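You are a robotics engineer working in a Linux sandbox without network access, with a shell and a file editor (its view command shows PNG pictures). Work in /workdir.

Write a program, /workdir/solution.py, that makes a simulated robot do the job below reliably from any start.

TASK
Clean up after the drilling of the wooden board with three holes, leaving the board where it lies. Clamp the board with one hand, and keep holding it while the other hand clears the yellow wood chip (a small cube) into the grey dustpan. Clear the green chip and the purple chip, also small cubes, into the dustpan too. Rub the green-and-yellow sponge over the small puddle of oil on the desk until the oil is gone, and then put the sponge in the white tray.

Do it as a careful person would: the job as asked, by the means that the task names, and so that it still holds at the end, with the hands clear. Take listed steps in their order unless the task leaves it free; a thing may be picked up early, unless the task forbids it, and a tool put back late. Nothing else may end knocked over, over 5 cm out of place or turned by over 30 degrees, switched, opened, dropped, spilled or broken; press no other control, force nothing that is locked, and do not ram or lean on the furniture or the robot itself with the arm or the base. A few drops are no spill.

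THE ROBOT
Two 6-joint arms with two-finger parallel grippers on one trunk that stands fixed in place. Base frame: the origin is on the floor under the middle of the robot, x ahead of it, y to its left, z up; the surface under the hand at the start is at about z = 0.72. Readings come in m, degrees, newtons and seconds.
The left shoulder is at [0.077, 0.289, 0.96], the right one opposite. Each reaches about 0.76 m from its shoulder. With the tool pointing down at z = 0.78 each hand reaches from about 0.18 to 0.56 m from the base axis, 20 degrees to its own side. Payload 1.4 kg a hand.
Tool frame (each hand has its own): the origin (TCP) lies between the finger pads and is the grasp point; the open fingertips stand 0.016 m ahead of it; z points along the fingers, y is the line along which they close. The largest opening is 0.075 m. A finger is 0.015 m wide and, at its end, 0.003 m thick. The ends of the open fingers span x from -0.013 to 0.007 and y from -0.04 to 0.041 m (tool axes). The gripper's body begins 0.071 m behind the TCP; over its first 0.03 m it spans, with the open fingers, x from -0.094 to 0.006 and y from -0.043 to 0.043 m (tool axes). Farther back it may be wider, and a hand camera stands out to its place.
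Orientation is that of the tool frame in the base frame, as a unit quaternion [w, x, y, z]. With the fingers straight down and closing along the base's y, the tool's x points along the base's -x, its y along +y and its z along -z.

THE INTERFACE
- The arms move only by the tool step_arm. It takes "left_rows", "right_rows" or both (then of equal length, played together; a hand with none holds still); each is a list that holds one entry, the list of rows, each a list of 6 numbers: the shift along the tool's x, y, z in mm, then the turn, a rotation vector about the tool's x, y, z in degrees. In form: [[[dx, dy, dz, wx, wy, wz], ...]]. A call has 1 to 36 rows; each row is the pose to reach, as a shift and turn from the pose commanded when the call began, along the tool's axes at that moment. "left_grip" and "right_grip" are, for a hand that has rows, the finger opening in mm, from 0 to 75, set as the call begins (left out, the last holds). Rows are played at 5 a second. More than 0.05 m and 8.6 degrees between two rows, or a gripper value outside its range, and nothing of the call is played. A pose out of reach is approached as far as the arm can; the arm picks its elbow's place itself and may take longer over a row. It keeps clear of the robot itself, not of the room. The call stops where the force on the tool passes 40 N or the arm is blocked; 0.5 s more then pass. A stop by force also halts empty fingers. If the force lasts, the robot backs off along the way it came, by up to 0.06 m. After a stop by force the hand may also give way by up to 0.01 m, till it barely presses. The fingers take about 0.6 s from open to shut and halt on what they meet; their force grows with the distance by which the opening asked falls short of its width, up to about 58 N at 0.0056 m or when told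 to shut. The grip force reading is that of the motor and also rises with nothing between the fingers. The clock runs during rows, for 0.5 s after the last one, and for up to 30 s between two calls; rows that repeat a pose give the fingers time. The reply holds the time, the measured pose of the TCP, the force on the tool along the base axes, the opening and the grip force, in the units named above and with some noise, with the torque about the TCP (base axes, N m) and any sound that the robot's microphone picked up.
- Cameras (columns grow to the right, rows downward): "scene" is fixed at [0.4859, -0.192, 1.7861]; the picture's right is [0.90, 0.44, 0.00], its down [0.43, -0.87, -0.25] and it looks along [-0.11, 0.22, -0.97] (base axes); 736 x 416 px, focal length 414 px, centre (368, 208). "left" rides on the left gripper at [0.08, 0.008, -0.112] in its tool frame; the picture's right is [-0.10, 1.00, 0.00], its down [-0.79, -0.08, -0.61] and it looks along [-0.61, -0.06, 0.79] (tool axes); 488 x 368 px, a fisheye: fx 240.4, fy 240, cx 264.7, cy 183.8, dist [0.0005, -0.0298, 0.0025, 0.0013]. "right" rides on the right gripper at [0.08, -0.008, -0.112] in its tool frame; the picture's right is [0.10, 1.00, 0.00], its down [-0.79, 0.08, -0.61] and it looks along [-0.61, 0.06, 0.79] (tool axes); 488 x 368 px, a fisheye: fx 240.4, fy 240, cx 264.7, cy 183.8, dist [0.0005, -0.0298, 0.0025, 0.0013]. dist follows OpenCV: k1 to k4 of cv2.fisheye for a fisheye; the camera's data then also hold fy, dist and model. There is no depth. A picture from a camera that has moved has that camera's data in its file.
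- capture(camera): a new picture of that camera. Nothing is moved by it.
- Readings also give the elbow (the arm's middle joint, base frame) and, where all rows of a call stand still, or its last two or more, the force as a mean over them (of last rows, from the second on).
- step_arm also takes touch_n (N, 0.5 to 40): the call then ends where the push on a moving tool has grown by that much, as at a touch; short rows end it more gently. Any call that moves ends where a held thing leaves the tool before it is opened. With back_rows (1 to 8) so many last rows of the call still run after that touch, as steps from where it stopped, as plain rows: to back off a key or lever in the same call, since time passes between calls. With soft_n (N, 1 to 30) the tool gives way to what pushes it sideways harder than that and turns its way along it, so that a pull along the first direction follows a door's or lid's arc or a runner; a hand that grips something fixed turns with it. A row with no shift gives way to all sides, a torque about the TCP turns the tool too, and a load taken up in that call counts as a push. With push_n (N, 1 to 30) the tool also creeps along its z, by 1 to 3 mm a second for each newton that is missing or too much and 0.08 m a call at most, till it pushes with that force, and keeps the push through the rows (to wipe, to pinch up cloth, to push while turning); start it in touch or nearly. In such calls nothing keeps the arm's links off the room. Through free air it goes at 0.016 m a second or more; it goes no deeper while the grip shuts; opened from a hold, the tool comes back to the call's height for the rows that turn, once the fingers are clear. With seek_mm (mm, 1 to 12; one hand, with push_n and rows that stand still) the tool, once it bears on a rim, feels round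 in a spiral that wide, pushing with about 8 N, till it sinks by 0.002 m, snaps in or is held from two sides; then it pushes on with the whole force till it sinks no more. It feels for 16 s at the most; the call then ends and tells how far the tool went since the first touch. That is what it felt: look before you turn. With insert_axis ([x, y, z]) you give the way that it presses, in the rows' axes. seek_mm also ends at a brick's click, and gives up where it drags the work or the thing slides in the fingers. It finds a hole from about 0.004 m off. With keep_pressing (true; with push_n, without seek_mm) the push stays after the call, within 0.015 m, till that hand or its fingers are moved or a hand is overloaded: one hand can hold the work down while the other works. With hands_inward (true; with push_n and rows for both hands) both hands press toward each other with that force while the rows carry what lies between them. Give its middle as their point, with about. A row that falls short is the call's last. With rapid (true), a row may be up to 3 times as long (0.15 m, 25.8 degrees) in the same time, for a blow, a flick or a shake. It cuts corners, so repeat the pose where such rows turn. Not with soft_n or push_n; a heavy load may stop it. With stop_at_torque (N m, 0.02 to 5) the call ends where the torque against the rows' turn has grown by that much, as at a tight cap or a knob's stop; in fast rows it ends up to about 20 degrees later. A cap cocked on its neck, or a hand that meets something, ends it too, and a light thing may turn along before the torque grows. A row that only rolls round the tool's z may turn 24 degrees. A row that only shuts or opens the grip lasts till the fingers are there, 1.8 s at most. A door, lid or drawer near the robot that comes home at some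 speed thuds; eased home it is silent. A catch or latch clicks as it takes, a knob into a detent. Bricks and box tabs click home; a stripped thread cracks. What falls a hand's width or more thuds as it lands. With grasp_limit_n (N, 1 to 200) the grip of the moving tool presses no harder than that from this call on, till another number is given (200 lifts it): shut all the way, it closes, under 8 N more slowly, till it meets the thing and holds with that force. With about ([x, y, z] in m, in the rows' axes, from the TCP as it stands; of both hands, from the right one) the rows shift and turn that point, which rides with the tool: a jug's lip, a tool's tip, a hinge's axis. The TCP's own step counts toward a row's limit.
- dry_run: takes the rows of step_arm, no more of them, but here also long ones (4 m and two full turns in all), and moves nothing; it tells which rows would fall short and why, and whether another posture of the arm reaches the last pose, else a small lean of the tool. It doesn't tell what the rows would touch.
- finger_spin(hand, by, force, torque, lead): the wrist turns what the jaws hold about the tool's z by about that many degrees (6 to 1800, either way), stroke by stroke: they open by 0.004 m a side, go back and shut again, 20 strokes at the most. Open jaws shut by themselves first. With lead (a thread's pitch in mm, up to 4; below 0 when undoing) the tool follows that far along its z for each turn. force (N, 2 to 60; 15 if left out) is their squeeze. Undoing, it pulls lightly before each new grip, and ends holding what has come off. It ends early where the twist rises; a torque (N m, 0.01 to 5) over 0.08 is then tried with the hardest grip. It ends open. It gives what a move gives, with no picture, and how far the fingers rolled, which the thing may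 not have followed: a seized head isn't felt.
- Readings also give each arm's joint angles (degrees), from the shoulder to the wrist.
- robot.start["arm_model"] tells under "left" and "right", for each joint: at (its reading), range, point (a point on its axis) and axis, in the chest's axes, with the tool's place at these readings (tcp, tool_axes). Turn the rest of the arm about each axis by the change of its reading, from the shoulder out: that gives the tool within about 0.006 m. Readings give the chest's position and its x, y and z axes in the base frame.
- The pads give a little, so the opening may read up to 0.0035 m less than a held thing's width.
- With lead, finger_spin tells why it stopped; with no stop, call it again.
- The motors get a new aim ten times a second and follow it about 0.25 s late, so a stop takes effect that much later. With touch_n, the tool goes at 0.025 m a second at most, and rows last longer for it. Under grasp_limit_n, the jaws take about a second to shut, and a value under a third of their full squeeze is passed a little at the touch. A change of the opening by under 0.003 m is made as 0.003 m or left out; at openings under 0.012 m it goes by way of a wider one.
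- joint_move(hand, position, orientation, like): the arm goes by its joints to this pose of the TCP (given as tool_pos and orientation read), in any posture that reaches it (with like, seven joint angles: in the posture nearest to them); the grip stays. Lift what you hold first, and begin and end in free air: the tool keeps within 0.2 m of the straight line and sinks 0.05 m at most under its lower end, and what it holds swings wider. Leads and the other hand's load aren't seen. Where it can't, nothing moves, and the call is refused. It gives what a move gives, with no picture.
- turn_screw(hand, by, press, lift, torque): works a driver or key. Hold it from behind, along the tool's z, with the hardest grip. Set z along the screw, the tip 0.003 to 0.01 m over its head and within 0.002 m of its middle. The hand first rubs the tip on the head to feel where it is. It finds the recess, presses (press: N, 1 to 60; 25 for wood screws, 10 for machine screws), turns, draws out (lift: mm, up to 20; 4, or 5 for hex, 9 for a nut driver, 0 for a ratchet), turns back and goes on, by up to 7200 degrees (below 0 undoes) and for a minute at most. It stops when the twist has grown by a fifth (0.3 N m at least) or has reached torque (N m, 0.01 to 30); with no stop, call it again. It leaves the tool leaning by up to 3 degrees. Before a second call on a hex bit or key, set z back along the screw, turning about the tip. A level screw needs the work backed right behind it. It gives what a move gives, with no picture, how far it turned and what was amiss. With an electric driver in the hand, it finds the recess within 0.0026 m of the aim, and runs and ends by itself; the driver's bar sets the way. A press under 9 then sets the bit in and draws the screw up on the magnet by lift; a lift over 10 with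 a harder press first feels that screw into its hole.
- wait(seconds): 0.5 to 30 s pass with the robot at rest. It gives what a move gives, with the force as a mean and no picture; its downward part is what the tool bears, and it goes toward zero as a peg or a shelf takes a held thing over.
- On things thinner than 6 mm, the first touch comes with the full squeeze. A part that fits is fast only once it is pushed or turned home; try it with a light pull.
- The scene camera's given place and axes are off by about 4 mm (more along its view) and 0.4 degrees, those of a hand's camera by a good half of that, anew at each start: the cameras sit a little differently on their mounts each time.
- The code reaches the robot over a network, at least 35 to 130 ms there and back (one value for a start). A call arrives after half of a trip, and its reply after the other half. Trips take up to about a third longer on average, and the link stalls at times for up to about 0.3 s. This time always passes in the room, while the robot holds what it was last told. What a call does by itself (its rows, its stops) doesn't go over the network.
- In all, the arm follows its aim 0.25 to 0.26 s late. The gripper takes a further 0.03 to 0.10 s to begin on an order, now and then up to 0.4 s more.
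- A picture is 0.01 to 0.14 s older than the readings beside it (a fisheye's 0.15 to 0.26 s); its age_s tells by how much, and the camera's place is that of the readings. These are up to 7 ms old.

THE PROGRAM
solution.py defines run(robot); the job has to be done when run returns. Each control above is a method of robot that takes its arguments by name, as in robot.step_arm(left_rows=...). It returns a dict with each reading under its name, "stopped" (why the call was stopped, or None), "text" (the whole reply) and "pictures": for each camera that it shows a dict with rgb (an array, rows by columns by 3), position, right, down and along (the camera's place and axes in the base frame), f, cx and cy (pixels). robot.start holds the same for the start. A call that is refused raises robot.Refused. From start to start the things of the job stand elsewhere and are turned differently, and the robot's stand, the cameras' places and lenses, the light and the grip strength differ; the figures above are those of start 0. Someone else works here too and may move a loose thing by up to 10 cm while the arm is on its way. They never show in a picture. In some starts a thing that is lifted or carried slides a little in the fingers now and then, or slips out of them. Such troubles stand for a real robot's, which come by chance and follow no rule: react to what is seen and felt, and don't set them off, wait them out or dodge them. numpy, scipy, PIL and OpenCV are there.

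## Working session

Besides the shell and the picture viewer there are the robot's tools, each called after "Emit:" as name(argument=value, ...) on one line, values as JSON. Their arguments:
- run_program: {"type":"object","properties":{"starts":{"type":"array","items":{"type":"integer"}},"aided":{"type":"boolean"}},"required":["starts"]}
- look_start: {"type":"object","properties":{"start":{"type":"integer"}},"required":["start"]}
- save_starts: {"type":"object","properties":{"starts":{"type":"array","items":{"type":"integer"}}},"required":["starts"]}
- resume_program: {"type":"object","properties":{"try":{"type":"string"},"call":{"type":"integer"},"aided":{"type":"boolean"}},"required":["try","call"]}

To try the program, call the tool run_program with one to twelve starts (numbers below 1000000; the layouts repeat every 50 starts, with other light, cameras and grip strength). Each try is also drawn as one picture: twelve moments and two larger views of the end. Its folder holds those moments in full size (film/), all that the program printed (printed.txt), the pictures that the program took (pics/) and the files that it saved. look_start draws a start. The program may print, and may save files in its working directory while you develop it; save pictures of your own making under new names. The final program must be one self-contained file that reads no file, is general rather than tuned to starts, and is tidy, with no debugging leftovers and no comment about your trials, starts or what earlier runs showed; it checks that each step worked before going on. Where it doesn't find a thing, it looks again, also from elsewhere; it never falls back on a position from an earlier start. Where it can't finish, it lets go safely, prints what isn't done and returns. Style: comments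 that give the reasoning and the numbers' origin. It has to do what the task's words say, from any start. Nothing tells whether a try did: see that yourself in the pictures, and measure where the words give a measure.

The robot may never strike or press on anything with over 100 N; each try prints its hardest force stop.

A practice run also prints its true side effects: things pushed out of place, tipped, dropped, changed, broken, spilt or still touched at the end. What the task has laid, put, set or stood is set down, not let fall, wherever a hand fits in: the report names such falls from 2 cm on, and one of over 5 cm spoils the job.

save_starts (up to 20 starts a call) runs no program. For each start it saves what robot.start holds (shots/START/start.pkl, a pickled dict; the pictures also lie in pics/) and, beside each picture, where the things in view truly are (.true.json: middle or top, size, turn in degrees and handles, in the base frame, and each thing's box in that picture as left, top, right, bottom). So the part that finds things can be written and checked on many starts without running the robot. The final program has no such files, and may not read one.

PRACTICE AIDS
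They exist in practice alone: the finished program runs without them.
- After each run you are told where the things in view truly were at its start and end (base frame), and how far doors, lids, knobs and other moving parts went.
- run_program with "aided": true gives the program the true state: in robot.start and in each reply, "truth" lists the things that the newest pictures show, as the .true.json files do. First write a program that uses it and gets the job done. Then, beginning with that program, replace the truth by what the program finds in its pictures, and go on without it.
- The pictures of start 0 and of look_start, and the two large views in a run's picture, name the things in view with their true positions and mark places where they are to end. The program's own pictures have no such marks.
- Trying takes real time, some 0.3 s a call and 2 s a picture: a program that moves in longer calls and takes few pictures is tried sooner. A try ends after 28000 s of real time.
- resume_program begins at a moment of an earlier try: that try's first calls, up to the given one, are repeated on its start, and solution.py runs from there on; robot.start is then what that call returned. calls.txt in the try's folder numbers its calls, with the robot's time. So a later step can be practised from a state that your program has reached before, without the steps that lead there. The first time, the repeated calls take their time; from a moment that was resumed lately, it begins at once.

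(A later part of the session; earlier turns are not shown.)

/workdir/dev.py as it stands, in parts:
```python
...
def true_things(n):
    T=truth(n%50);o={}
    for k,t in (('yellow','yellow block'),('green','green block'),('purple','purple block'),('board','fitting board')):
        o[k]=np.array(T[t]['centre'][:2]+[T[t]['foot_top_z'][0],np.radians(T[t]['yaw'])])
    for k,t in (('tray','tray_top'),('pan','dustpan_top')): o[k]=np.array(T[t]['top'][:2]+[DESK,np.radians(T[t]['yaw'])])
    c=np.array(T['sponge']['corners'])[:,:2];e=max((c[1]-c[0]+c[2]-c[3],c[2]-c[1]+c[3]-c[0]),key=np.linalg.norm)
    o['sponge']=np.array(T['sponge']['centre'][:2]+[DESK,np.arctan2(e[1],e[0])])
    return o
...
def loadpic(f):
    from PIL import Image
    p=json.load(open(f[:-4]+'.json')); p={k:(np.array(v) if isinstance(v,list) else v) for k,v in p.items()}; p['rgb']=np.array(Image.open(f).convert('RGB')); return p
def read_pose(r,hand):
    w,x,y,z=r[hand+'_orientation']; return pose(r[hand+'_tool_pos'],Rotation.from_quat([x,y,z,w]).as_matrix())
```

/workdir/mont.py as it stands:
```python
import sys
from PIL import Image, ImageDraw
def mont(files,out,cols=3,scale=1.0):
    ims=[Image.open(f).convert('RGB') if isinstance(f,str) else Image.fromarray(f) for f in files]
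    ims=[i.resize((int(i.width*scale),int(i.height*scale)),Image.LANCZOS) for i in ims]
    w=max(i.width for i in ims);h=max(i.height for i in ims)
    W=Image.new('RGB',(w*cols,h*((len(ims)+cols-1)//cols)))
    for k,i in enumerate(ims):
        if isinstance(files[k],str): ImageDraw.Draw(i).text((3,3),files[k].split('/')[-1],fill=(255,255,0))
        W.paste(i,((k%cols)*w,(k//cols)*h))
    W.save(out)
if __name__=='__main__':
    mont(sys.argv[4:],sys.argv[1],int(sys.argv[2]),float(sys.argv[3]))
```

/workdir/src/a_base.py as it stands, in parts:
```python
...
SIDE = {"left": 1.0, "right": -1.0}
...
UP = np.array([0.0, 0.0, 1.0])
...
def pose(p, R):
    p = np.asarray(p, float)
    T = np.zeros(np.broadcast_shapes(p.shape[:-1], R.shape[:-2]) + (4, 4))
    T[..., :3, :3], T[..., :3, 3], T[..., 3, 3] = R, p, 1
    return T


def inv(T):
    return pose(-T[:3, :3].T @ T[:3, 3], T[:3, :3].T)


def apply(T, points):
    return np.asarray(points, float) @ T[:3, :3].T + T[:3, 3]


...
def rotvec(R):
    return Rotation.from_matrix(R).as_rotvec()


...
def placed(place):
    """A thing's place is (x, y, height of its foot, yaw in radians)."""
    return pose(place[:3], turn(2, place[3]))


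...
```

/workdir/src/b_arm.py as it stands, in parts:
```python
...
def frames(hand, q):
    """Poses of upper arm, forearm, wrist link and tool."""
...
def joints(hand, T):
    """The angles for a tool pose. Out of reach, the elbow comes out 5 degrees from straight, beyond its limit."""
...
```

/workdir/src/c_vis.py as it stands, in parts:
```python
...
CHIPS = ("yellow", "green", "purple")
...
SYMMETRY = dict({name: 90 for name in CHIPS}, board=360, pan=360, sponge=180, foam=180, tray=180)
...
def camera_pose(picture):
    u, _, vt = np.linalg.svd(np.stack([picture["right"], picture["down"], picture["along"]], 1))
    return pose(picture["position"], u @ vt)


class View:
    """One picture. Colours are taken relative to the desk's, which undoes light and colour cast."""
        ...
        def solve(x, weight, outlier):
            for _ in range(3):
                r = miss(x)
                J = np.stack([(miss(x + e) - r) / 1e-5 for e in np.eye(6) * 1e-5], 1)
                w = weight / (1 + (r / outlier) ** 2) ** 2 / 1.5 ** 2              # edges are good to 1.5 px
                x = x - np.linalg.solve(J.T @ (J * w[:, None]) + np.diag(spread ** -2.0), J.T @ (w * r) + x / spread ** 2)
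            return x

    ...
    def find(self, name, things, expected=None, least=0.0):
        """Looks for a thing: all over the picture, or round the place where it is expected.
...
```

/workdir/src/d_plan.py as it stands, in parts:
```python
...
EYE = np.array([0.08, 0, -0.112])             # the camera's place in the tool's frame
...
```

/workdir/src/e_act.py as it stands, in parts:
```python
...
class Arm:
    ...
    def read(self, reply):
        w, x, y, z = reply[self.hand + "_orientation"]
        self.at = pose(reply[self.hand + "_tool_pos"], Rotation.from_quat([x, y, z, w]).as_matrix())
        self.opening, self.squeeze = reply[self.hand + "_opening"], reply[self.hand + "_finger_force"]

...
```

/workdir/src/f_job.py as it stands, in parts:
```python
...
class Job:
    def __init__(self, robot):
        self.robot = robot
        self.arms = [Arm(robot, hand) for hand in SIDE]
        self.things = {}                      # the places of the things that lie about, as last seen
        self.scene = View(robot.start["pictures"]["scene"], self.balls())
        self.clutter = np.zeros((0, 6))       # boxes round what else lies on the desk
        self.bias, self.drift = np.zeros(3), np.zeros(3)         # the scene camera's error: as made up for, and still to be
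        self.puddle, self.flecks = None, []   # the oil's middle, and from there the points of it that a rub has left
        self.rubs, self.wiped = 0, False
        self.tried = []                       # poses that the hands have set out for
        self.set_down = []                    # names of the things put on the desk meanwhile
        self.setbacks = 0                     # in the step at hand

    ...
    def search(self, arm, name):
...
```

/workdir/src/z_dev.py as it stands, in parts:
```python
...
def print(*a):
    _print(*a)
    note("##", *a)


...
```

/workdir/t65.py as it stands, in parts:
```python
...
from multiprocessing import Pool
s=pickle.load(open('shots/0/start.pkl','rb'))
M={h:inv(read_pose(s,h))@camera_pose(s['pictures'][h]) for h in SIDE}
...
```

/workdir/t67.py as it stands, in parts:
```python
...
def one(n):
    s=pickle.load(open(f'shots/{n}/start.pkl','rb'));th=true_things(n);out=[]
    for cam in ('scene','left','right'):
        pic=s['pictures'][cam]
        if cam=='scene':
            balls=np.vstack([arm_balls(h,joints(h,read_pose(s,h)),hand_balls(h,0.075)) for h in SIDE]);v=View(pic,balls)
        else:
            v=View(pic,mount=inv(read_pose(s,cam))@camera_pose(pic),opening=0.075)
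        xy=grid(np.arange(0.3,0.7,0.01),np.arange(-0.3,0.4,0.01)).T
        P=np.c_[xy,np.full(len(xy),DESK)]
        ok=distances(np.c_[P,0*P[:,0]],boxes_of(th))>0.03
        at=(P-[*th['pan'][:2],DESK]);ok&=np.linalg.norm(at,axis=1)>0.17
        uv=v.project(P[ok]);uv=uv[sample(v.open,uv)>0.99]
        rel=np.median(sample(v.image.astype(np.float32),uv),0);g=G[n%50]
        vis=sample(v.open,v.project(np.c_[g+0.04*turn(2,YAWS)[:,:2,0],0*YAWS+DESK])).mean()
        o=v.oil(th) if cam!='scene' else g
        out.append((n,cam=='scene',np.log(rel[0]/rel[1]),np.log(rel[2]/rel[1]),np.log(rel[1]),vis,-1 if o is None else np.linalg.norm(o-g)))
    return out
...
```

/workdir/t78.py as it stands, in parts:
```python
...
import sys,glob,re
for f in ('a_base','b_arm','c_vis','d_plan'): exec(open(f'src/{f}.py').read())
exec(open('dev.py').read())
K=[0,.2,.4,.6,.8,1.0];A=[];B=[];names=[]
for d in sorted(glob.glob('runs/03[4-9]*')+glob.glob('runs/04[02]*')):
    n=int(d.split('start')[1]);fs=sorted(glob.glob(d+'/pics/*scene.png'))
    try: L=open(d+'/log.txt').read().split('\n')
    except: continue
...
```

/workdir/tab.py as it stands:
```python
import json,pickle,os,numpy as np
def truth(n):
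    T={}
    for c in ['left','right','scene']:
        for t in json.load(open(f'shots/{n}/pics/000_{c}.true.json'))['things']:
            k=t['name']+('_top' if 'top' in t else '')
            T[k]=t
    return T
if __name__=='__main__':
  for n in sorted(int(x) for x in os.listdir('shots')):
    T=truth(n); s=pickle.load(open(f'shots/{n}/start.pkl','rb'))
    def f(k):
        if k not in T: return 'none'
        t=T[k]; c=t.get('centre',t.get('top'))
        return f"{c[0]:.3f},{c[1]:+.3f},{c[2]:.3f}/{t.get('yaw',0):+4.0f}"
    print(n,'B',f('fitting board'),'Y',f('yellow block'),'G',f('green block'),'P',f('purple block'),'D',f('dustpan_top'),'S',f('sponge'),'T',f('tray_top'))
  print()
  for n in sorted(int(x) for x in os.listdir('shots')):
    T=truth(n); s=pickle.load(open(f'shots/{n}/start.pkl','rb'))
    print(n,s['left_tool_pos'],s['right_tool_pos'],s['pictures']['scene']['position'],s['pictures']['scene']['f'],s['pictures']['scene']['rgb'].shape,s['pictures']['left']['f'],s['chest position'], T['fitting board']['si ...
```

```bash
cd /workdir && cat > t79.py <<'E'
"""collect (reading, true tool pose) pairs from the logged runs"""
import sys,glob,re
for f in ('a_base','b_arm','c_vis','d_plan'): exec(open(f'src/{f}.py').read())
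exec(open('dev.py').read())
from multiprocessing import Pool
def one(d):
    n=int(d.split('start')[1])
    try: L=open(d+'/log.txt').read().split('\n')
    except: return None
    if any('TROUBLE' in l or 'SLIP' in l or 'MOVE' in l for l in L): return None
    th=true_things(n);out=[]
    for hand in SIDE:
        fs=sorted(glob.glob(d+f'/pics/*{hand}.png'))
        mount=pose([.08,.008*SIDE[hand],-.112],np.eye(3))
        st=pickle.load(open(f'shots/{n}/start.pkl','rb')) if glob.glob(f'shots/{n}/start.pkl') else pickle.load(open('shots/0/start.pkl','rb'))
        mount=inv(read_pose(st,hand))@camera_pose(st['pictures'][hand])
        v0=View(loadpic(fs[0]),mount=mount,opening=.075)
        def add(v,name,kind):
            f=v.find(name,th,th[name],least=1.9)
            if not f: return
            place=f[0].copy();per=np.radians(SYMMETRY[name]);place[3]=th[name][3]+(place[3]-th[name][3]+per/2)%per-per/2
            if np.linalg.norm(place[:3]-th[name][:3])>.08 or abs(place[3]-th[name][3])>.25: return
            out.append(dict(hand=hand,name=name,kind=kind,read=v.tool,true=placed(th[name])@inv(placed(place))@f[1]@inv(mount),at=th[name]))
        for name in THINGS: add(v0,name,'start')
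        k=0;o=.075;taken=set();load=False
        for i,l in enumerate(L):
            m=re.search(rf'\] [\d.]+ {hand[0]} n.* o ([\d.]+)',l)
            if m: o=float(m.group(1))/1000
            if l.startswith('arrived') and 'board' not in l: taken.add(l.split()[1])
            if f'capture {hand}' in l:
                k+=1
                if L[i+1].startswith('sight') and k<len(fs):
                    name=L[i+1].split()[1]
                    if name in th and name not in taken: add(View(loadpic(fs[k]),mount=mount,opening=o,desk=v0.desk),name,'look')
    return d[5:],out
THINGS=("board","pan","tray","sponge")+CHIPS
R=[r for r in Pool(2).map(one,sorted(glob.glob('runs/03[0-8]*')+glob.glob('runs/04[02]*')),1) if r]
pickle.dump(R,open('errs.pkl','wb'));print(len(R),sum(len(o) for _,o in R))
E
export OMP_NUM_THREADS=1 OPENBLAS_NUM_THREADS=1; time python3 t79.py; ls runs | cut -c1-3 | uniq -c | tail -14 | tr '\n' ' '
```

```text
59 1550
      1 024       8 025       1 026       6 027       4 028      12 029      11 030      12 031      12 032       8 033       8 039      12 040       1 041      12 042 
real	2m16.679s
user	4m23.461s
sys	0m1.602s
```

```bash
cd /workdir && cat > t80.py <<'E'
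import sys,glob,re
for f in ('a_base','b_arm','c_vis','d_plan'): exec(open(f'src/{f}.py').read())
exec(open('dev.py').read())
R=pickle.load(open('errs.pkl','rb'))
def err(o): return np.r_[(o['true'][:3,3]-o['read'][:3,3])*1000,np.degrees(rotvec(o['true'][:3,:3]@o['read'][:3,:3].T))]
for hand in SIDE:
    E=np.array([err(o) for _,O in R for o in O if o['hand']==hand and o['kind']=='look'])
    print(hand,len(E),'mean',E.mean(0).round(1),'sd',E.std(0).round(1),'|p| pct',np.percentile(np.linalg.norm(E[:,:3],axis=1),[50,90,99]).round(0))
for name,O in R:
    if name[-3:] in ('556','570','577'):
        print(name)
        for o in O:
            if o['hand']=='left': print('  ',o['kind'],o['name'][:3],o['read'][:3,3].round(2),np.degrees(joints(o['hand'],o['read'])).round(0),err(o).round(0))
E
python3 t80.py
```

```text
left 492 mean [-1.5  5.7 -0.9  0.2  0.3  0.3] sd [5.4 8.3 7.2 1.2 1.5 2.5] |p| pct [ 9. 21. 39.]
right 408 mean [-0.3 -0.6  1.7  0.2 -0.6  0.7] sd [4.3 5.6 4.6 1.1 1.9 2. ] |p| pct [ 6. 13. 25.]
042_start556
   start pan [0.27 0.04 0.98] [-46.  20.  81.  78.  -1. -46.] [-16.  23.   2.   1.   0.   1.]
   start tra [0.27 0.04 0.98] [-46.  20.  81.  78.  -1. -46.] [ 3. 14. -4.  3.  3.  2.]
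   start spo [0.27 0.04 0.98] [-46.  20.  81.  78.  -1. -46.] [-10.  20.  -4.   2.   2.   3.]
   start yel [0.27 0.04 0.98] [-46.  20.  81.  78.  -1. -46.] [-14.  38.  -2.   1.   1.   1.]
   start gre [0.27 0.04 0.98] [-46.  20.  81.  78.  -1. -46.] [-22.  33.   1.   0.   0.   0.]
   start pur [0.27 0.04 0.98] [-46.  20.  81.  78.  -1. -46.] [-29.  27.  -0.   1.   0.   2.]
   look yel [ 0.42 -0.18  0.8 ] [-57.  52.  93. -25.  10.   6.] [ -7.  29. -31.   4.   0.   2.]
   look yel [ 0.42 -0.19  0.8 ] [-57.  53.  91. -24.  10.   5.] [-38.  26. -30.   4.   1.   5.]
   look yel [ 0.44 -0.22  0.79] [-58.  61.  82. -26.  16.   3.] [-17.  20. -27.   2.   2.  -0.]
   look pan [0.5  0.23 0.82] [ -3.  26. 121.  -9. -19.  19.] [-1.  2. -8. -2.  5.  1.]
   look gre [0.45 0.03 0.8 ] [-37.  50.  74.  50.  19. -72.] [-5. 17. -1.  1.  1. -1.]
   look gre [0.45 0.01 0.77] [-38.  54.  72.  47.  19. -73.] [-3. 15. -3.  2.  2.  1.]
   look pan [0.51 0.29 0.82] [  0.  39.  88.  39. -14.  44.] [-8.  1. -2. -2.  3.  2.]
   look pur [0.55 0.04 0.79] [-31.  60.  59.  37.  19. -36.] [-8. 16. -9.  1.  0.  2.]
   look pur [0.56 0.02 0.78] [-32.  63.  56.  36.  18. -36.] [-6. 17. -8.  1.  0.  1.]
   look pan [0.53 0.16 0.82] [-12.  45.  78.  42. -26.  60.] [-10.   4.  -2.  -0.   4.   2.]
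042_start570
   start boa [0.32 0.08 0.96] [-35.  23.  81.  75.  -1. -35.] [-23.  22.  -1.   0.   1.   1.]
   start pan [0.32 0.08 0.96] [-35.  23.  81.  75.  -1. -35.] [ 0. 20. -3.  3.  3. -2.]
   start tra [0.32 0.08 0.96] [-35.  23.  81.  75.  -1. -35.] [ 1. 16.  0.  2.  3. -1.]
   start spo [0.32 0.08 0.96] [-35.  23.  81.  75.  -1. -35.] [-2. 13. -5.  2.  2. -1.]
   start yel [0.32 0.08 0.96] [-35.  23.  81.  75.  -1. -35.] [-6. 37. -1.  0.  0. -3.]
   start gre [0.32 0.08 0.96] [-35.  23.  81.  75.  -1. -35.] [-14.  25.   3.   1.   0.  -2.]
   start pur [0.32 0.08 0.96] [-35.  23.  81.  75.  -1. -35.] [-26.  29.  -1.   1.   1.  -1.]
   look yel [ 0.43 -0.08  0.82] [-52.  40. 106. -15.  26. -21.] [ 10.  35. -20.   0.  -0. -10.]
   look yel [ 0.38 -0.06  0.8 ] [-55.  34. 122. -27.  23. -18.] [-50.  60. -19.   2.   3.   3.]
   look yel [ 0.39 -0.05  0.8 ] [-50.  34. 123. -31.  14. -10.] [ -1.  29. -19.   3.   2.   3.]
   look yel [ 0.41 -0.09  0.8 ] [-50.  40. 115. -33.   7.  -6.] [ -2.  30. -18.   3.   1.   2.]
   look boa [0.55 0.01 0.8 ] [-28.  62.  53.  38. -12.  23.] [12.  9. -6.  2.  3. -2.]
   look boa [0.56 0.01 0.79] [-29.  60.  62.  26. -10.  21.] [13.  8. -7.  2.  3. -2.]
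   look pan [0.44 0.21 0.82] [ -9.  23. 119.  14. -17.  32.] [-2.  5. -3.  0.  3. -1.]
   look gre [ 0.23 -0.01  0.8 ] [-49.  58.  73.  74. -18. -35.] [11. 22.  9.  1.  0.  1.]
   look gre [ 0.21 -0.02  0.76] [-52.  62.  73.  68. -20. -36.] [16. 21.  6. -0.  0. -1.]
   look pan [0.46 0.28 0.83] [-13.  39.  89.  54.   9.  77.] [-4.  2. -6. -2.  1. -2.]
   look pur [0.65 0.01 0.79] [-28.  73.  41.  23.  12. -13.] [ -1.  21. -11.   2.   2.  -2.]
   look pur [ 0.64 -0.01  0.78] [-30.  74.  43.  17.  14. -16.] [  2.  21. -12.   2.   3.  -2.]
   look pan [0.45 0.16 0.82] [-11.  38.  91.  53. -35.  95.] [ 1. -2.  3. -1.  3. -1.]
042_start577
   start pan [0.36 0.17 0.94] [-21.  21.  88.  71.   0. -21.] [ 2. -4. -4. -1. -4.  1.]
   start tra [0.36 0.17 0.94] [-21.  21.  88.  71.   0. -21.] [ 5. -6.  2. -1. -3.  1.]
   start spo [0.36 0.17 0.94] [-21.  21.  88.  71.   0. -21.] [19. -3.  1. -1. -1.  0.]
   start yel [0.36 0.17 0.94] [-21.  21.  88.  71.   0. -21.] [26. -7.  1. -0. -0. -1.]
   start gre [0.36 0.17 0.94] [-21.  21.  88.  71.   0. -21.] [13. -5.  5. -0. -0.  1.]
   look yel [ 0.54 -0.04  0.82] [-33.  51.  79.   7. -10.  10.] [-1. -2. 11. -2.  0. -2.]
   look yel [ 0.54 -0.04  0.78] [-35.  55.  78.   3.  -5.   8.] [-3. -3. 10. -1. -1.  1.]
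   look pan [0.53 0.28 0.82] [  5.  53.  66.  64. -35.  96.] [ 3. -8.  4. -0. -1.  1.]
   look gre [0.42 0.06 0.8 ] [-36.  44.  86.  47.  20. -82.] [ 1. -4.  5. -2. -1.  2.]
   look gre [0.43 0.05 0.77] [-36.  49.  83.  46.  20. -80.] [ 1. -4.  3. -2. -2.  2.]
   look pan [0.52 0.23 0.82] [-10.  46.  75.  52.  19. -69.] [ 2.  1.  5. -2. -3.  1.]
   look pur [0.72 0.09 0.79] [-16.  78.  36.  11. -15.  23.] [-6.  1. 12. -1. -2.  0.]
   look pur [0.73 0.09 0.79] [-15.  79.  35.  12. -15.  23.] [-6.  1. 13. -1. -2.  1.]
   look pur [0.72 0.09 0.79] [-16.  75.  45.   6. -16.  35.] [-6.  1. 13. -1. -1.  0.]
   look pur [0.73 0.09 0.76] [-15.  80.  41.   4. -17.  35.] [-8. -2. 13. -1. -1. -0.]
```

```bash
cd /workdir && cat > t81.py <<'E'
import sys,glob,re
for f in ('a_base','b_arm','c_vis','d_plan'): exec(open(f'src/{f}.py').read())
exec(open('dev.py').read())
from scipy.optimize import minimize
R=pickle.load(open('errs.pkl','rb'))
def jac(hand,q,P):
    T=frames(hand,q+1e-5*np.eye(7,6))[3];D=T[:6]@inv(T[6])
    return np.c_[(D[:,:3,:3]@P+D[:,:3,3]-P)/1e-5,rotvec(D[:,:3,:3])/1e-5].T
def grav(hand,q):
    F=frames(hand,q+1e-5*np.eye(7,6))
    z=sum(m*(T[:,:3,:3]@c+T[:,:3,3])[:,2] for m,c,T in zip((1.5,1.0,.5,.8),np.array([[0,0,.13],[.12,0,.05],[.06,0,.03],[-.04,0,-.1]]),F))
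    return -(z[:6]-z[6])/1e-5*9.8
G=[]
for name,O in R:
    for hand in SIDE:
        rows=[];last=None
        for o in O:
            if o['hand']!=hand: continue
            D=o['true']@inv(o['read']);P=apply(inv(D),o['at'][:3]+.015*UP);q=joints(hand,o['read'])
            y=np.r_[apply(D,P)-P,rotvec(D[:3,:3])];J=jac(hand,q,P);eye=apply(o['read'],EYE);dist=np.linalg.norm(P-eye)
            rows.append(dict(y=y,J=J,g=grav(hand,q),ray=(P-eye)/dist,dist=dist,chip=o['name'] in CHIPS,kind=o['kind'],name=o['name'],first=o['kind']=='look' and last!=o['name'],run=name,hand=hand,q=q))
            last=o['name'] if o['kind']=='look' else None
        if rows: G.append(rows)
def noise(r,h):
    ray=r['ray'];C=np.zeros((6,6));lat=np.hypot(h[0]*1e-3,h[1]*1e-2*r['dist']);alo=h[2 if r['chip'] else 3]*r['dist']**2/.15*1e-2
    C[:3,:3]=lat**2*np.eye(3)+alo**2*np.outer(ray,ray);C[3:,3:]=np.diag(np.radians([h[4],h[4],h[5]] if r['chip'] else [h[6],h[6],h[7]])**2);return C
def run(p,start=True,detail=None):
    h=np.exp(p[:8]);sd=np.radians(np.exp(p[8:14]));k=np.radians(p[14:19]);ks=np.exp(p[19]);ll=0
    for rows in G:
        x=np.zeros(7);S=np.diag(np.r_[sd,ks]**2)
        for r in rows:
            if r['kind']=='start' and (not start or r['chip']): continue
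            flex=r['J']@(np.r_[0,k]*r['g']);H=np.c_[r['J'],flex];e=r['y']-flex-H@x;C=H@S@H.T+noise(r,h);Ci=np.linalg.inv(C);m=e@Ci@e
            ll+=5.5*np.log(1+m/5)+.5*np.linalg.slogdet(C)[1]
            if detail is not None and r['first']: detail.append((r,e))
            w=min(1,11/(5+m));K=S@H.T@np.linalg.inv(H@S@H.T+noise(r,h)/w);x=x+K@e;S=S-K@H@S
    return ll
if __name__=='__main__':
  p=np.r_[np.log([2,1,3,1,1,2,.7,1]),np.log([.5,.5,.5,1,1,1]),np.zeros(5),-1]
  o=minimize(run,p,method='L-BFGS-B',options=dict(maxiter=30));p=o.x;np.save('hyp.npy',p)
  print('noise',np.exp(p[:8]).round(2),'sd',np.exp(p[8:14]).round(2),'flex',p[14:19].round(3),np.exp(p[19]),o.fun)
  for start in (False,True):
    D=[];run(p,start,D)
    for sel,lab in ((lambda r:True,'all'),(lambda r:r['name']=='yellow','yellow'),(lambda r:r['name']=='board','board'),(lambda r:r['name']=='purple','purple'),(lambda r:r['name']=='tray','tray')):
        a=np.array([np.linalg.norm(r['y'][:3]) for r,e in D if sel(r)])*1000;b=np.array([np.linalg.norm(e[:3]) for r,e in D if sel(r)])*1000
        print(start,lab,len(a),'raw',np.percentile(a,[50,90,100]).round(0),'pred',np.percentile(b,[50,90,100]).round(0))
E
export OMP_NUM_THREADS=1 OPENBLAS_NUM_THREADS=1; time python3 t81.py
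```

```text
noise [2.78 0.26 2.03 0.1  0.67 0.98 0.59 0.53] sd [0.48 0.69 0.48 1.08 0.81 1.7 ] flex [ 0.018  0.056  0.456  0.019 -0.002] 0.5031393218157401 -32319.214009222454
False all 507 raw [ 8. 17. 48.] pred [ 7. 15. 40.]
False yellow 59 raw [12. 31. 48.] pred [11. 26. 40.]
False board 60 raw [ 8. 15. 26.] pred [ 9. 17. 24.]
False purple 60 raw [ 9. 20. 26.] pred [ 5.  9. 16.]
False tray 58 raw [ 8. 14. 27.] pred [ 5. 10. 16.]
True all 507 raw [ 8. 17. 48.] pred [ 6. 13. 29.]
True yellow 59 raw [12. 31. 48.] pred [ 8. 14. 29.]
True board 60 raw [ 8. 15. 26.] pred [ 8. 17. 28.]
True purple 60 raw [ 9. 20. 26.] pred [ 6. 10. 19.]
True tray 58 raw [ 8. 14. 27.] pred [ 5. 11. 17.]
real	0m58.543s
user	0m58.468s
sys	0m0.044s
```

```bash
cd /workdir && cat > t82.py <<'E'
exec(open('t81.py').read().split("def run(")[0])
from scipy.linalg import block_diag,cho_factor,cho_solve
# batch Gaussian process with several kernels, outliers removed first
def prep(rows):
    rows=[r for r in rows if not (r['kind']=='start' and r['chip'])]
    if not rows: return None
    y=np.concatenate([r['y'] for r in rows]);J=np.vstack([r['J'] for r in rows]);q=np.repeat([r['q'] for r in rows],6,0);g=np.repeat([r['g'] for r in rows],6,0)
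    return rows,y,J,q,g
P=[p for p in map(prep,G) if p]
def feats(J,q,g,kind):
    return {'off':lambda:[J],'flex':lambda:[J*g/np.array([1,10,5,1.5,.5,.3])],'lin':lambda:[J*(q-[0,.9,1.4,.7,0,0])],'sin':lambda:[J*np.sin(q),J*np.cos(q)],'sin2':lambda:[J*np.sin(2*q),J*np.cos(2*q)],'play':lambda:[J*np.tanh(g/.05)]}[kind]()
def model(p,kinds,D=None):
    h=np.exp(p[:8]);ll=0
    for rows,y,J,q,g in P:
        C=block_diag(*[noise(r,h) for r in rows]);mu=J*g@np.radians(np.r_[0,p[8:13]])+J*np.tanh(g/.05)@np.radians(np.r_[0,p[13:18]])
        for i,k in enumerate(kinds):
            s=np.radians(np.exp(p[18+6*i:24+6*i]))
            for F in feats(J,q,g,k): C=C+(F*s)@(F*s).T
        L=np.linalg.cholesky(C);z=np.linalg.solve(L,y-mu).reshape(-1,6);m=(z**2).sum(1)
        ll+=(7*np.log(1+m/8)).sum()+np.log(np.diag(L)).sum()
        if D is not None:
            for i,r in enumerate(rows):
                if r['first']: D.append((r,L[6*i:6*i+6,6*i:6*i+6]@z[i]))
    return ll
def fit(kinds):
    p=np.r_[np.log([2.7,.3,2,.3,.7,1,.6,.5]),0,0,.4,0,0,np.zeros(5),np.tile(np.log([.4,.4,.4,.8,.8,.8]),len(kinds))]
    o=minimize(model,p,args=(kinds,),method='L-BFGS-B',options=dict(maxiter=25));p=o.x;D=[];model(p,kinds,D)
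    s=f"{kinds} {o.fun:.0f} noise {np.exp(p[:8]).round(2)} flex {p[8:13].round(2)} play {p[13:18].round(2)}\n"+''.join(f"   {k} {np.exp(p[18+6*i:24+6*i]).round(2)}\n" for i,k in enumerate(kinds))
    for lab in ('yellow','board','purple','tray'): s+=f"   {lab} {np.percentile([np.linalg.norm(e[:3])*1000 for r,e in D if r['name']==lab],[50,90,100]).round(0)}"
    return s
from multiprocessing import Pool
for s in Pool(2).map(fit,[['off'],['off','flex'],['off','lin'],['off','sin'],['off','sin2'],['off','play']],1): print(s)
E
export OMP_NUM_THREADS=1 OPENBLAS_NUM_THREADS=1; time python3 t82.py
```

```text
['off'] -32551 noise [2.97 0.35 2.05 0.13 0.66 1.12 0.63 0.6 ] flex [ 0.06 -0.08  0.35 -0.18 -0.  ] play [-0.86  0.74  0.    0.04 -0.07]
   off [0.48 0.45 0.47 1.13 0.93 1.89]
   yellow [ 8. 15. 29.]   board [ 8. 18. 25.]   purple [ 6. 10. 20.]   tray [ 5. 10. 15.]
['off', 'flex'] -32607 noise [2.58 0.49 1.95 0.16 0.66 1.09 0.62 0.6 ] flex [ 0.06 -0.11  0.33 -0.57 -0.01] play [-0.91  0.96  0.04  0.12 -0.22]
   off [0.5  0.65 0.52 1.34 0.92 1.96]
   flex [0.4  0.12 0.64 0.53 0.79 0.85]
   yellow [ 8. 15. 29.]   board [ 8. 18. 25.]   purple [ 6.  9. 17.]   tray [ 5.  9. 13.]
['off', 'lin'] -32849 noise [2.2  0.34 2.   0.2  0.71 1.13 0.64 0.62] flex [ 0.06 -0.07  0.25 -0.26 -0.01] play [-0.94  0.63  0.06  0.08 -0.24]
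   off [0.33 0.7  0.92 1.34 0.95 1.91]
   lin [0.92 0.34 0.13 0.36 0.57 0.14]
   yellow [ 8. 17. 30.]   board [ 8. 17. 23.]   purple [ 6.  9. 15.]   tray [ 4.  8. 10.]
['off', 'sin'] -32820 noise [2.11 0.32 1.94 0.2  0.69 1.11 0.65 0.6 ] flex [ 0.07 -0.07  0.22 -0.27 -0.01] play [-0.94  0.72  0.12  0.12 -0.26]
   off [0.24 0.79 0.96 1.45 0.69 2.05]
   sin [0.7  0.31 0.17 0.54 0.71 0.16]
   yellow [ 8. 17. 30.]   board [ 8. 19. 26.]   purple [ 6.  9. 15.]   tray [ 4.  9. 11.]
['off', 'sin2'] -32910 noise [2.   0.28 2.04 0.2  0.68 1.14 0.66 0.6 ] flex [ 0.07 -0.09  0.15 -0.37 -0.02] play [-1.02  0.88  0.1   0.13 -0.35]
   off [0.35 0.72 0.83 1.36 0.89 1.95]
   sin2 [0.45 0.18 0.12 0.38 0.47 0.16]
   yellow [ 8. 16. 29.]   board [ 8. 18. 24.]   purple [ 6.  9. 13.]   tray [ 5.  9. 11.]
['off', 'play'] -32572 noise [2.89 0.39 1.99 0.14 0.64 1.1  0.63 0.6 ] flex [ 0.05 -0.05  0.32 -0.17 -0.  ] play [-0.85  0.62 -0.24  0.04 -0.06]
   off [0.49 0.35 0.41 0.98 0.94 1.84]
   play [0.4  0.35 0.41 0.68 0.18 0.93]
   yellow [ 8. 15. 29.]   board [ 8. 18. 25.]   purple [ 6. 10. 19.]   tray [ 5. 10. 15.]
real	1m43.064s
user	3m15.717s
sys	0m0.098s
```

```bash
cd /workdir && cat > t83.py <<'E'
exec(open('t81.py').read().split("def noise(")[0])
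rng=np.random.default_rng(0)
def ev(f):
    out=[]
    for rep in range(5):
      for rows in G:
        b=np.r_[rng.normal(0,.006,2),0];seen={};last=np.zeros(3)
        for r in rows:
            if r['kind']!='look': continue
            e=r['y'][:3]+b
            if r['first'] and seen: out.append(e-f(seen,last,r['name']))
            seen[r['name']]=last=e
    d=np.array(out)*1000;return np.percentile(np.linalg.norm(d,axis=1),[50,90,99]).round(0),'z',np.percentile(d[:,2],[1,99]).round(0)
print('zero',*ev(lambda s,l,n:0))
print('now',*ev(lambda s,l,n:.8*l*[1,1,0]))
for k in (.3,.5,.7,1): print('last',k,*ev(lambda s,l,n:k*l))
for k in (.3,.5,1): print('mean',k,*ev(lambda s,l,n:sum(s.values())/(len(s)+k)), '| own or mean',*ev(lambda s,l,n:s.get(n,sum(s.values())/(len(s)+k))))
E
python3 t83.py
```

```text
zero [11. 20. 29.] z [-12.  16.]
now [ 9. 18. 28.] z [-12.  16.]
last 0.3 [ 9. 17. 28.] z [-11.  13.]
last 0.5 [ 9. 17. 26.] z [-10.  12.]
last 0.7 [ 9. 17. 28.] z [-11.  13.]
last 1 [10. 20. 32.] z [-14.  18.]
mean 0.3 [ 8. 17. 25.] z [-14.  15.] | own or mean [ 8. 16. 25.] z [-14.  15.]
mean 0.5 [ 8. 16. 25.] z [-13.  14.] | own or mean [ 8. 15. 24.] z [-14.  14.]
mean 1 [ 8. 15. 23.] z [-12.  12.] | own or mean [ 8. 14. 25.] z [-13.  12.]
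```

```bash
cd /workdir && wc -l src/*.py devsrc/*.py && ls
```

```text
   79 src/a_base.py
  110 src/b_arm.py
  417 src/c_vis.py
  379 src/d_plan.py
  122 src/e_act.py
  535 src/f_job.py
  117 src/z_dev.py
   25 devsrc/skew.py
   66 devsrc/trouble.py
 1850 total
build.sh
chk.py
dev.py
devsrc
e1.py
ed.py
errs.pkl
exp1.py
exp2.py
exp3.py
exp4.py
exp5.py
exp6.py
exp7.py
exp8.py
hyp.npy
kin0.py
log.txt
m0.txt
m1.txt
mock.py
mont.py
oilcheck.py
oilset.pkl
oiltruth.pkl
oilviews.py
old
pics
runs
shots
solution.py
src
start0
t1.py
t10.py
t11.py
t12.py
t13.py
t14.py
t15.py
t16.py
t17.py
t18.py
t19.py
t2.py
t20.py
t21.py
t22.py
t23.py
t24.py
t25.py
t26.py
t27.py
t28.py
t29.py
t3.py
t30.py
t31.py
t32.py
t33.py
t34.py
t35.py
t36.py
t37.py
t38.py
t39.py
t4.py
t40.py
t41.py
t42.py
t43.py
t44.py
t45.py
t46.py
t47.py
t48.py
t49.py
t5.py
t50.py
t51.py
t52.py
t53.py
t54.py
t55.py
t56.py
t57.py
t6.py
t60.py
t61.py
t62.py
t63.py
t64.py
t65.py
t66.py
t67.py
t68.py
t69.py
t7.py
t70.py
t71.py
t72.py
t73.py
t74.py
t75.py
t76.py
t77.py
t78.py
t79.py
t8.py
t80.py
t81.py
t82.py
t83.py
t9.py
tab.py
v
```

```bash
cd /workdir && cat src/a_base.py src/b_arm.py src/e_act.py
```

```text
import collections
import itertools

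import cv2
import numpy as np
from scipy.spatial.transform import Rotation

# ---------------------------------------------------------------- geometry

DESK = 0.72                                   # height of the desk top
SIDE = {"left": 1.0, "right": -1.0}
OTHER = {"left": "right", "right": "left"}
UP = np.array([0.0, 0.0, 1.0])


def turn(axis, angle):
    """Rotation matrices about axis 0, 1 or 2; the angle may be an array."""
    angle = np.asarray(angle, float)
    i, j = (axis + 1) % 3, (axis + 2) % 3
    R = np.zeros(angle.shape + (3, 3))
    R[..., axis, axis] = 1
    R[..., i, i] = R[..., j, j] = np.cos(angle)
    R[..., j, i] = np.sin(angle)
    R[..., i, j] = -np.sin(angle)
    return R


def pose(p, R):
    p = np.asarray(p, float)
    T = np.zeros(np.broadcast_shapes(p.shape[:-1], R.shape[:-2]) + (4, 4))
    T[..., :3, :3], T[..., :3, 3], T[..., 3, 3] = R, p, 1
    return T


def inv(T):
    return pose(-T[:3, :3].T @ T[:3, 3], T[:3, :3].T)


def apply(T, points):
    return np.asarray(points, float) @ T[:3, :3].T + T[:3, 3]


def shifted(T, by):
    return pose(T[..., :3, 3] + by, T[..., :3, :3])


def rotvec(R):
    return Rotation.from_matrix(R).as_rotvec()


def apart(A, B):
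    """Distance (m) and angle (degrees) between two poses."""
    return np.linalg.norm(A[:3, 3] - B[:3, 3]), np.degrees(np.linalg.norm(rotvec(A[:3, :3].T @ B[:3, :3])))


def line(A, B, step=0.01, turn_step=3.0):
    """Poses on the straight way from A to B, without A."""
    distance, angle = apart(A, B)
    n = max(1, int(np.ceil(max(distance / step, angle / turn_step))))
    s = np.arange(1, n + 1)[:, None] / n
    R = A[:3, :3] @ Rotation.from_rotvec(s * rotvec(A[:3, :3].T @ B[:3, :3])).as_matrix()
    return list(pose(A[:3, 3] + s * (B[:3, 3] - A[:3, 3]), R))


def tool_rot(heading, lean=0.0, cant=0.0):
    """Tool orientation (degrees). All zero: fingers down, camera on the robot's side. lean tips
    the fingers towards the heading, which lowers the camera; cant tips the line of closing."""
    heading, lean, cant = np.radians(heading), np.radians(lean), np.radians(cant)
    return turn(2, heading) @ turn(0, cant) @ turn(1, -lean) @ np.diag([-1.0, 1.0, -1.0])


def placed(place):
    """A thing's place is (x, y, height of its foot, yaw in radians)."""
    return pose(place[:3], turn(2, place[3]))


def grid(*axes):
    """All combinations of the given values, one array for each axis."""
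    return np.array(list(itertools.product(*axes)), float).T


# ---------------------------------------------------------------- the arm
# Link lengths (m) and joint ranges as robot.start["arm_model"] gives them. The six angles are:
# swivel, shoulder, elbow, wrist pitch, wrist yaw, roll.

UPPER, FORE, WRIST = 0.264, np.array([0.245, 0, 0.06]), 0.074
HAND = np.array([0.1663, 0, -0.044])          # from the wrist to the TCP
FLANGE = np.array([[0.0, 0, 1], [0, 1, 0], [-1, 0, 0]])
# Some degrees inside the stops. The elbow keeps 11 degrees from straight: nearer, the hand can't be steered.
LIMIT = np.radians([[-140, -85, 25, -85, -80, -114], [140, 115, 170, 85, 80, 114]])


def foot(hand):
    return np.array([0.06, 0.3 * SIDE[hand], 0.96])


def frames(hand, q):
    """Poses of upper arm, forearm, wrist link and tool."""
    q = np.moveaxis(np.asarray(q, float), -1, 0)
    R1 = turn(2, q[0])
    R2 = R1 @ turn(1, q[1])
    R3 = R2 @ turn(1, q[2] - np.pi / 2)
    R4 = R3 @ turn(1, q[3])
    R6 = R4 @ turn(2, q[4]) @ turn(0, q[5])
    shoulder = foot(hand) + R1 @ [0.02, 0, 0]
    elbow = shoulder + R2 @ [0, 0, UPPER]
    wrist = elbow + R3 @ FORE
    return pose(shoulder, R2), pose(elbow, R3), pose(wrist, R4), pose(wrist + R4 @ [WRIST, 0, 0] + R6 @ HAND, R6 @ FLANGE)


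def joints(hand, T):
    """The angles for a tool pose. Out of reach, the elbow comes out 5 degrees from straight, beyond its limit."""
    R6 = T[..., :3, :3] @ FLANGE.T
    w = T[..., :3, 3] - R6 @ HAND - foot(hand)
    swivel = np.arctan2(w[..., 1], w[..., 0])
    M = turn(2, -swivel) @ R6
    pitch = np.arctan2(-M[..., 2, 0], M[..., 0, 0])
    r = np.hypot(w[..., 0], w[..., 1]) - 0.02 - WRIST * np.cos(pitch)
    z = w[..., 2] + WRIST * np.sin(pitch)
    fore = np.linalg.norm(FORE)
    bend = np.arccos(np.clip((r * r + z * z - UPPER ** 2 - fore ** 2) / (2 * UPPER * fore), -1, 0.996))
    shoulder = np.arctan2(r, z) - np.arctan2(fore * np.sin(bend), UPPER + fore * np.cos(bend))
    elbow = bend + np.arctan2(FORE[2], FORE[0])
    return np.stack([swivel, shoulder, elbow, pitch - (shoulder + elbow - np.pi / 2),
                     np.arcsin(np.clip(M[..., 1, 0], -1, 1)), np.arctan2(-M[..., 1, 2], M[..., 1, 1])], -1)


def slack(q):
    """Degrees from the nearest end of a joint's range; below 0 the pose is out of reach."""
    return np.degrees(np.minimum(q - LIMIT[0], LIMIT[1] - q).min(-1))


def spare(q):
    """How much farther the arm could reach, in m."""
    return (UPPER + np.linalg.norm(FORE)) * (1 - np.cos((q[..., 2] - np.arctan2(FORE[2], FORE[0])) / 2))


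def friction(hand, T):
    """By how much each joint stops short of its command, as measured with small steps to and fro.
    The shoulder's share grows with the reach."""
    return np.radians([0.2, 0.2 + 1.07 * np.linalg.norm(T[:2, 3] - foot(hand)[:2]), 0.25, 0.2, 0.25, 0.3])


def push_lead(hand, q, force):
    """By how much each joint has to be commanded ahead for the TCP to push straight down with this force.
    The stiffnesses (N m per radian) come from the force readings against a known lead."""
    height = frames(hand, q + 1e-4 * np.eye(7, 6))[3][:, 2, 3]
    return force * (height[6] - height[:6]) / 1e-4 / np.array([80, 80, 80, 10, 10, 10])


# The arm's bulk as balls (x, y, z, radius) in the frames above, after the gripper's given
# measures and the arm's outline in the pictures. The first three of a finger are its tip.
FINGER = np.array([[-0.003, 0.002, 0.009, 0.007], [0, 0.003, -0.003, 0.007], [-0.015, 0.003, -0.003, 0.007]]
                  + [[x, 0.006, -0.018, 0.009] for x in (-0.002, -0.019, -0.035)]
                  + [[x, 0.009, -0.036, 0.012] for x in (-0.005, -0.028, -0.051)]
                  + [[x, 0.012, -0.056, 0.014] for x in (-0.006, -0.032, -0.058, -0.083)])
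BODY = ([[x, y, -0.074, 0.017] for x in (-0.009, -0.044, -0.079) for y in (-0.032, 0, 0.032)]
        + [[-0.044, 0, z, 0.033] for z in (-0.1, -0.125, -0.15, -0.175)] + [[-0.085, 0, -0.098, 0.018]]
        + [[x, 0, -0.116, 0.009] for x in (0, 0.02, 0.04, 0.06)])                # the camera's stalk
LINKS = (np.array([[0, 0, z, 0.045] for z in (0, 0.06, 0.12, 0.18)]),
         np.array([[0, 0, 0, 0.055], [0.01, 0, 0.05, 0.05]] + [[x, 0, 0.04, 0.05] for x in (0.06, 0.11, 0.16, 0.205)]),
         np.array([[0, 0, 0, 0.048], [0.04, 0, 0.02, 0.036], [0.074, 0, 0.058, 0.044]]))


def carried(T, balls):
    """Balls given in the frames T, in the base frame."""
    P = balls[:, :3] @ np.swapaxes(T[..., :3, :3], -1, -2) + T[..., None, :3, 3]
    return np.concatenate([P, np.broadcast_to(balls[:, 3:], P.shape[:-1] + (1,))], -1)


def hand_balls(hand, opening):
    finger = FINGER + [0, opening / 2, 0, 0]
    return np.vstack([finger, finger * [1, -1, 1, 1], BODY, [0.087, 0.008 * SIDE[hand], -0.121, 0.017]])


def arm_balls(hand, q, tool_balls):
    parts = [carried(T, balls) for T, balls in zip(frames(hand, q), LINKS + (tool_balls,))]
    return np.concatenate(parts[::-1], -2)


def gaps(A, B):
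    """The free room between each of the n arms A and each of the m arms B, as an n by m array."""
    A, b = A.astype(np.float32), B.astype(np.float32).reshape(-1, 4)
    squares = (b[:, :3] ** 2).sum(1)
    out = np.empty((len(A), len(B)))
    for i, a in enumerate(A):
        d = np.sqrt(np.maximum((a[:, :3] ** 2).sum(1)[:, None] + squares - 2 * a[:, :3] @ b[:, :3].T, 0))
        out[i] = ((d - a[:, 3:]).min(0) - b[:, 3]).reshape(len(B), -1).min(1)
    return out


# ---------------------------------------------------------------- moving an arm

class Setback(Exception):
    """A step didn't work out; the text tells how."""


class Arm:
    def __init__(self, robot, hand):
        self.robot, self.hand = robot, hand
        self.read(robot.start)
        self.lead = np.zeros(6)               # by how much the joints' commands are ahead of their readings
        self.mount = inv(self.at) @ camera_pose(robot.start["pictures"][hand])
        self.desk = View(robot.start["pictures"][hand], mount=self.mount, opening=self.opening).desk      # its colour to this camera
        self.load, self.hold = None, None     # the thing in the fingers, and its pose in the tool's frame
        self.clamp, self.seat = None, None    # the stance in which it holds the board, and the reading there
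        self.spread = self.opening            # the opening with which it came to the last thing
        self.sighting = None                  # of its last look: the thing's place, and the hand's shift and swing
        self.hover = None                     # where to back away to, while the hand is down at a thing
        self.trail = []                       # the poses by which it has come here

    def read(self, reply):
        w, x, y, z = reply[self.hand + "_orientation"]
        self.at = pose(reply[self.hand + "_tool_pos"], Rotation.from_quat([x, y, z, w]).as_matrix())
        self.opening, self.squeeze = reply[self.hand + "_opening"], reply[self.hand + "_finger_force"]

    def holds(self):
        """Whether the fingers still have what they took. The sponge pushes back with about 6 N;
        a chip is 30 to 42 mm across, and the board 14 mm at its thinnest."""
        if self.load == "sponge":
            return self.squeeze > 2
        if self.clamp and not self.clamp.shut:                   # pressing, they would sink if the board got away
            return apart(self.at, self.seat)[0] < 0.006
        return (0.02 < self.opening < 0.046 if self.load else self.opening > 0.008) and self.squeeze > 3

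    def tool_balls(self, opening=0.0):
        balls = hand_balls(self.hand, max(opening, self.opening))
        return np.vstack([balls, load_balls(self.load, self.hold)]) if self.load else balls

    def balls(self):
        return arm_balls(self.hand, joints(self.hand, self.at), self.tool_balls())

    def step(self, rows, opening=None, **options):
        """One call of step_arm. Tells why the robot stopped, if it did."""
        if opening is not None:
            options[self.hand + "_grip"] = opening * 1000
        reply = self.robot.step_arm(**{self.hand + "_rows": [np.round(rows, 3).tolist()]}, **options)
        self.read(reply)
        if reply["stopped"]:
            self.lead = np.zeros(6)
        return reply["stopped"]

    def run_through(self, aims, opening=None):
        """Commands these poses, the first of which is the present command."""
        steps = inv(aims[0]) @ aims[1:]
        return self.step(np.c_[steps[:, :3, 3] * 1000, np.degrees(rotvec(steps[:, :3, :3]))], opening)

    def play(self, poses, opening, gain):
        """Takes the reading through the poses. Each joint is commanded ahead by its friction; that lead
        changes sides within 0.2 degrees of turning back, and the gain is the share of that change which is made."""
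        q = joints(self.hand, np.array([self.at, *poses]))
        ahead = self.lead
        aims = [frames(self.hand, q[0] + ahead)[3]]
        for T, before, now in zip(poses, q, q[1:]):
            lag = friction(self.hand, T)
            self.lead = np.clip(self.lead + lag * np.degrees(now - before) / 0.1, -lag, lag)
            aims += line(aims[-1], frames(self.hand, now + ahead + gain * (self.lead - ahead))[3], 0.048, 8.4)    # a row's limits
        aims = np.array(aims + aims[-1:])     # the last one twice, to be at rest for a picture
        for i in range(0, len(aims) - 1, 24):                    # 24 rows turn by less than half a turn
            stopped = self.run_through(aims[i:i + 25], opening)
            if stopped or apart(aims[i:i + 25][-1], self.at)[0] > 0.04:
                return stopped or "it fell short"
        return None

    def follow(self, poses, opening=None, gain=1.0):
        for _ in range(5):
            stopped = self.play(poses, opening, gain)
            if self.load and not self.holds():
                raise Setback(f"the {self.hand} hand has lost the {self.load}")
            if not stopped:
                return
            if "left the tool" not in stopped:                   # the soft sponge sets that stop off while it is held
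                break
            nearest = np.argmin([apart(T, self.at)[0] for T in poses])
            poses = poses[min(nearest + 1, len(poses) - 1):]
        raise Setback(f"the {self.hand} arm was stopped: {stopped}")

    def settle(self, T, within=0.002):
        """Goes straight to T, and takes up what is left if that is more than wanted. The gain falls,
        since too little lead is made good by the next step, whereas too much swings to and fro."""
        for leeway, gain in zip(np.maximum(within, (0.002, 0.003, 0.004, 0.005)), (1, 0.85, 0.7, 0.7)):
            distance, angle = apart(self.at, T)
            if distance > leeway or angle > 500 * leeway:
                self.follow(line(self.at, T, 0.012), gain=gain)

    def lower(self, T, doubt):
        """Sets the load down at T, whose height may be off by doubt: from there it sinks by up to 3 mm
        a row till the load bears. Unlike a stop at a touch, this isn't fooled by friction."""
        self.settle(shifted(T, doubt * UP), 0.004)
        self.step(np.zeros((round(2 * doubt / 0.003) + 4, 6)), push_n=2, insert_axis=(-self.at[2, :3]).tolist())

    def bear_down(self, force):
        """Presses straight down until the next move. A command that just lies deeper won't do for that:
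        the wrist is eight times as soft as the arm, and the hand would skid sideways."""
        q = joints(self.hand, self.at)
        aims = q + self.lead + np.linspace(0, 1, 8)[[*range(8), 7, 7], None] * push_lead(self.hand, q, force)
        if not self.run_through(frames(self.hand, aims)[3]):
            self.lead = aims[-1] - joints(self.hand, self.at)

    def grip(self, opening, force=200):
        self.step(np.zeros((1, 6)), opening, grasp_limit_n=force)

    def back_away(self):
        if self.hover is not None:
            hover, self.hover = self.hover, None
            self.settle(hover, 0.012)

    def view(self):
        picture = self.robot.capture(camera=self.hand)["pictures"][self.hand]
        load = carried(self.at, load_balls(self.load, self.hold)) if self.load else ()
        return View(picture, load, mount=self.mount, opening=self.opening, desk=self.desk)
```

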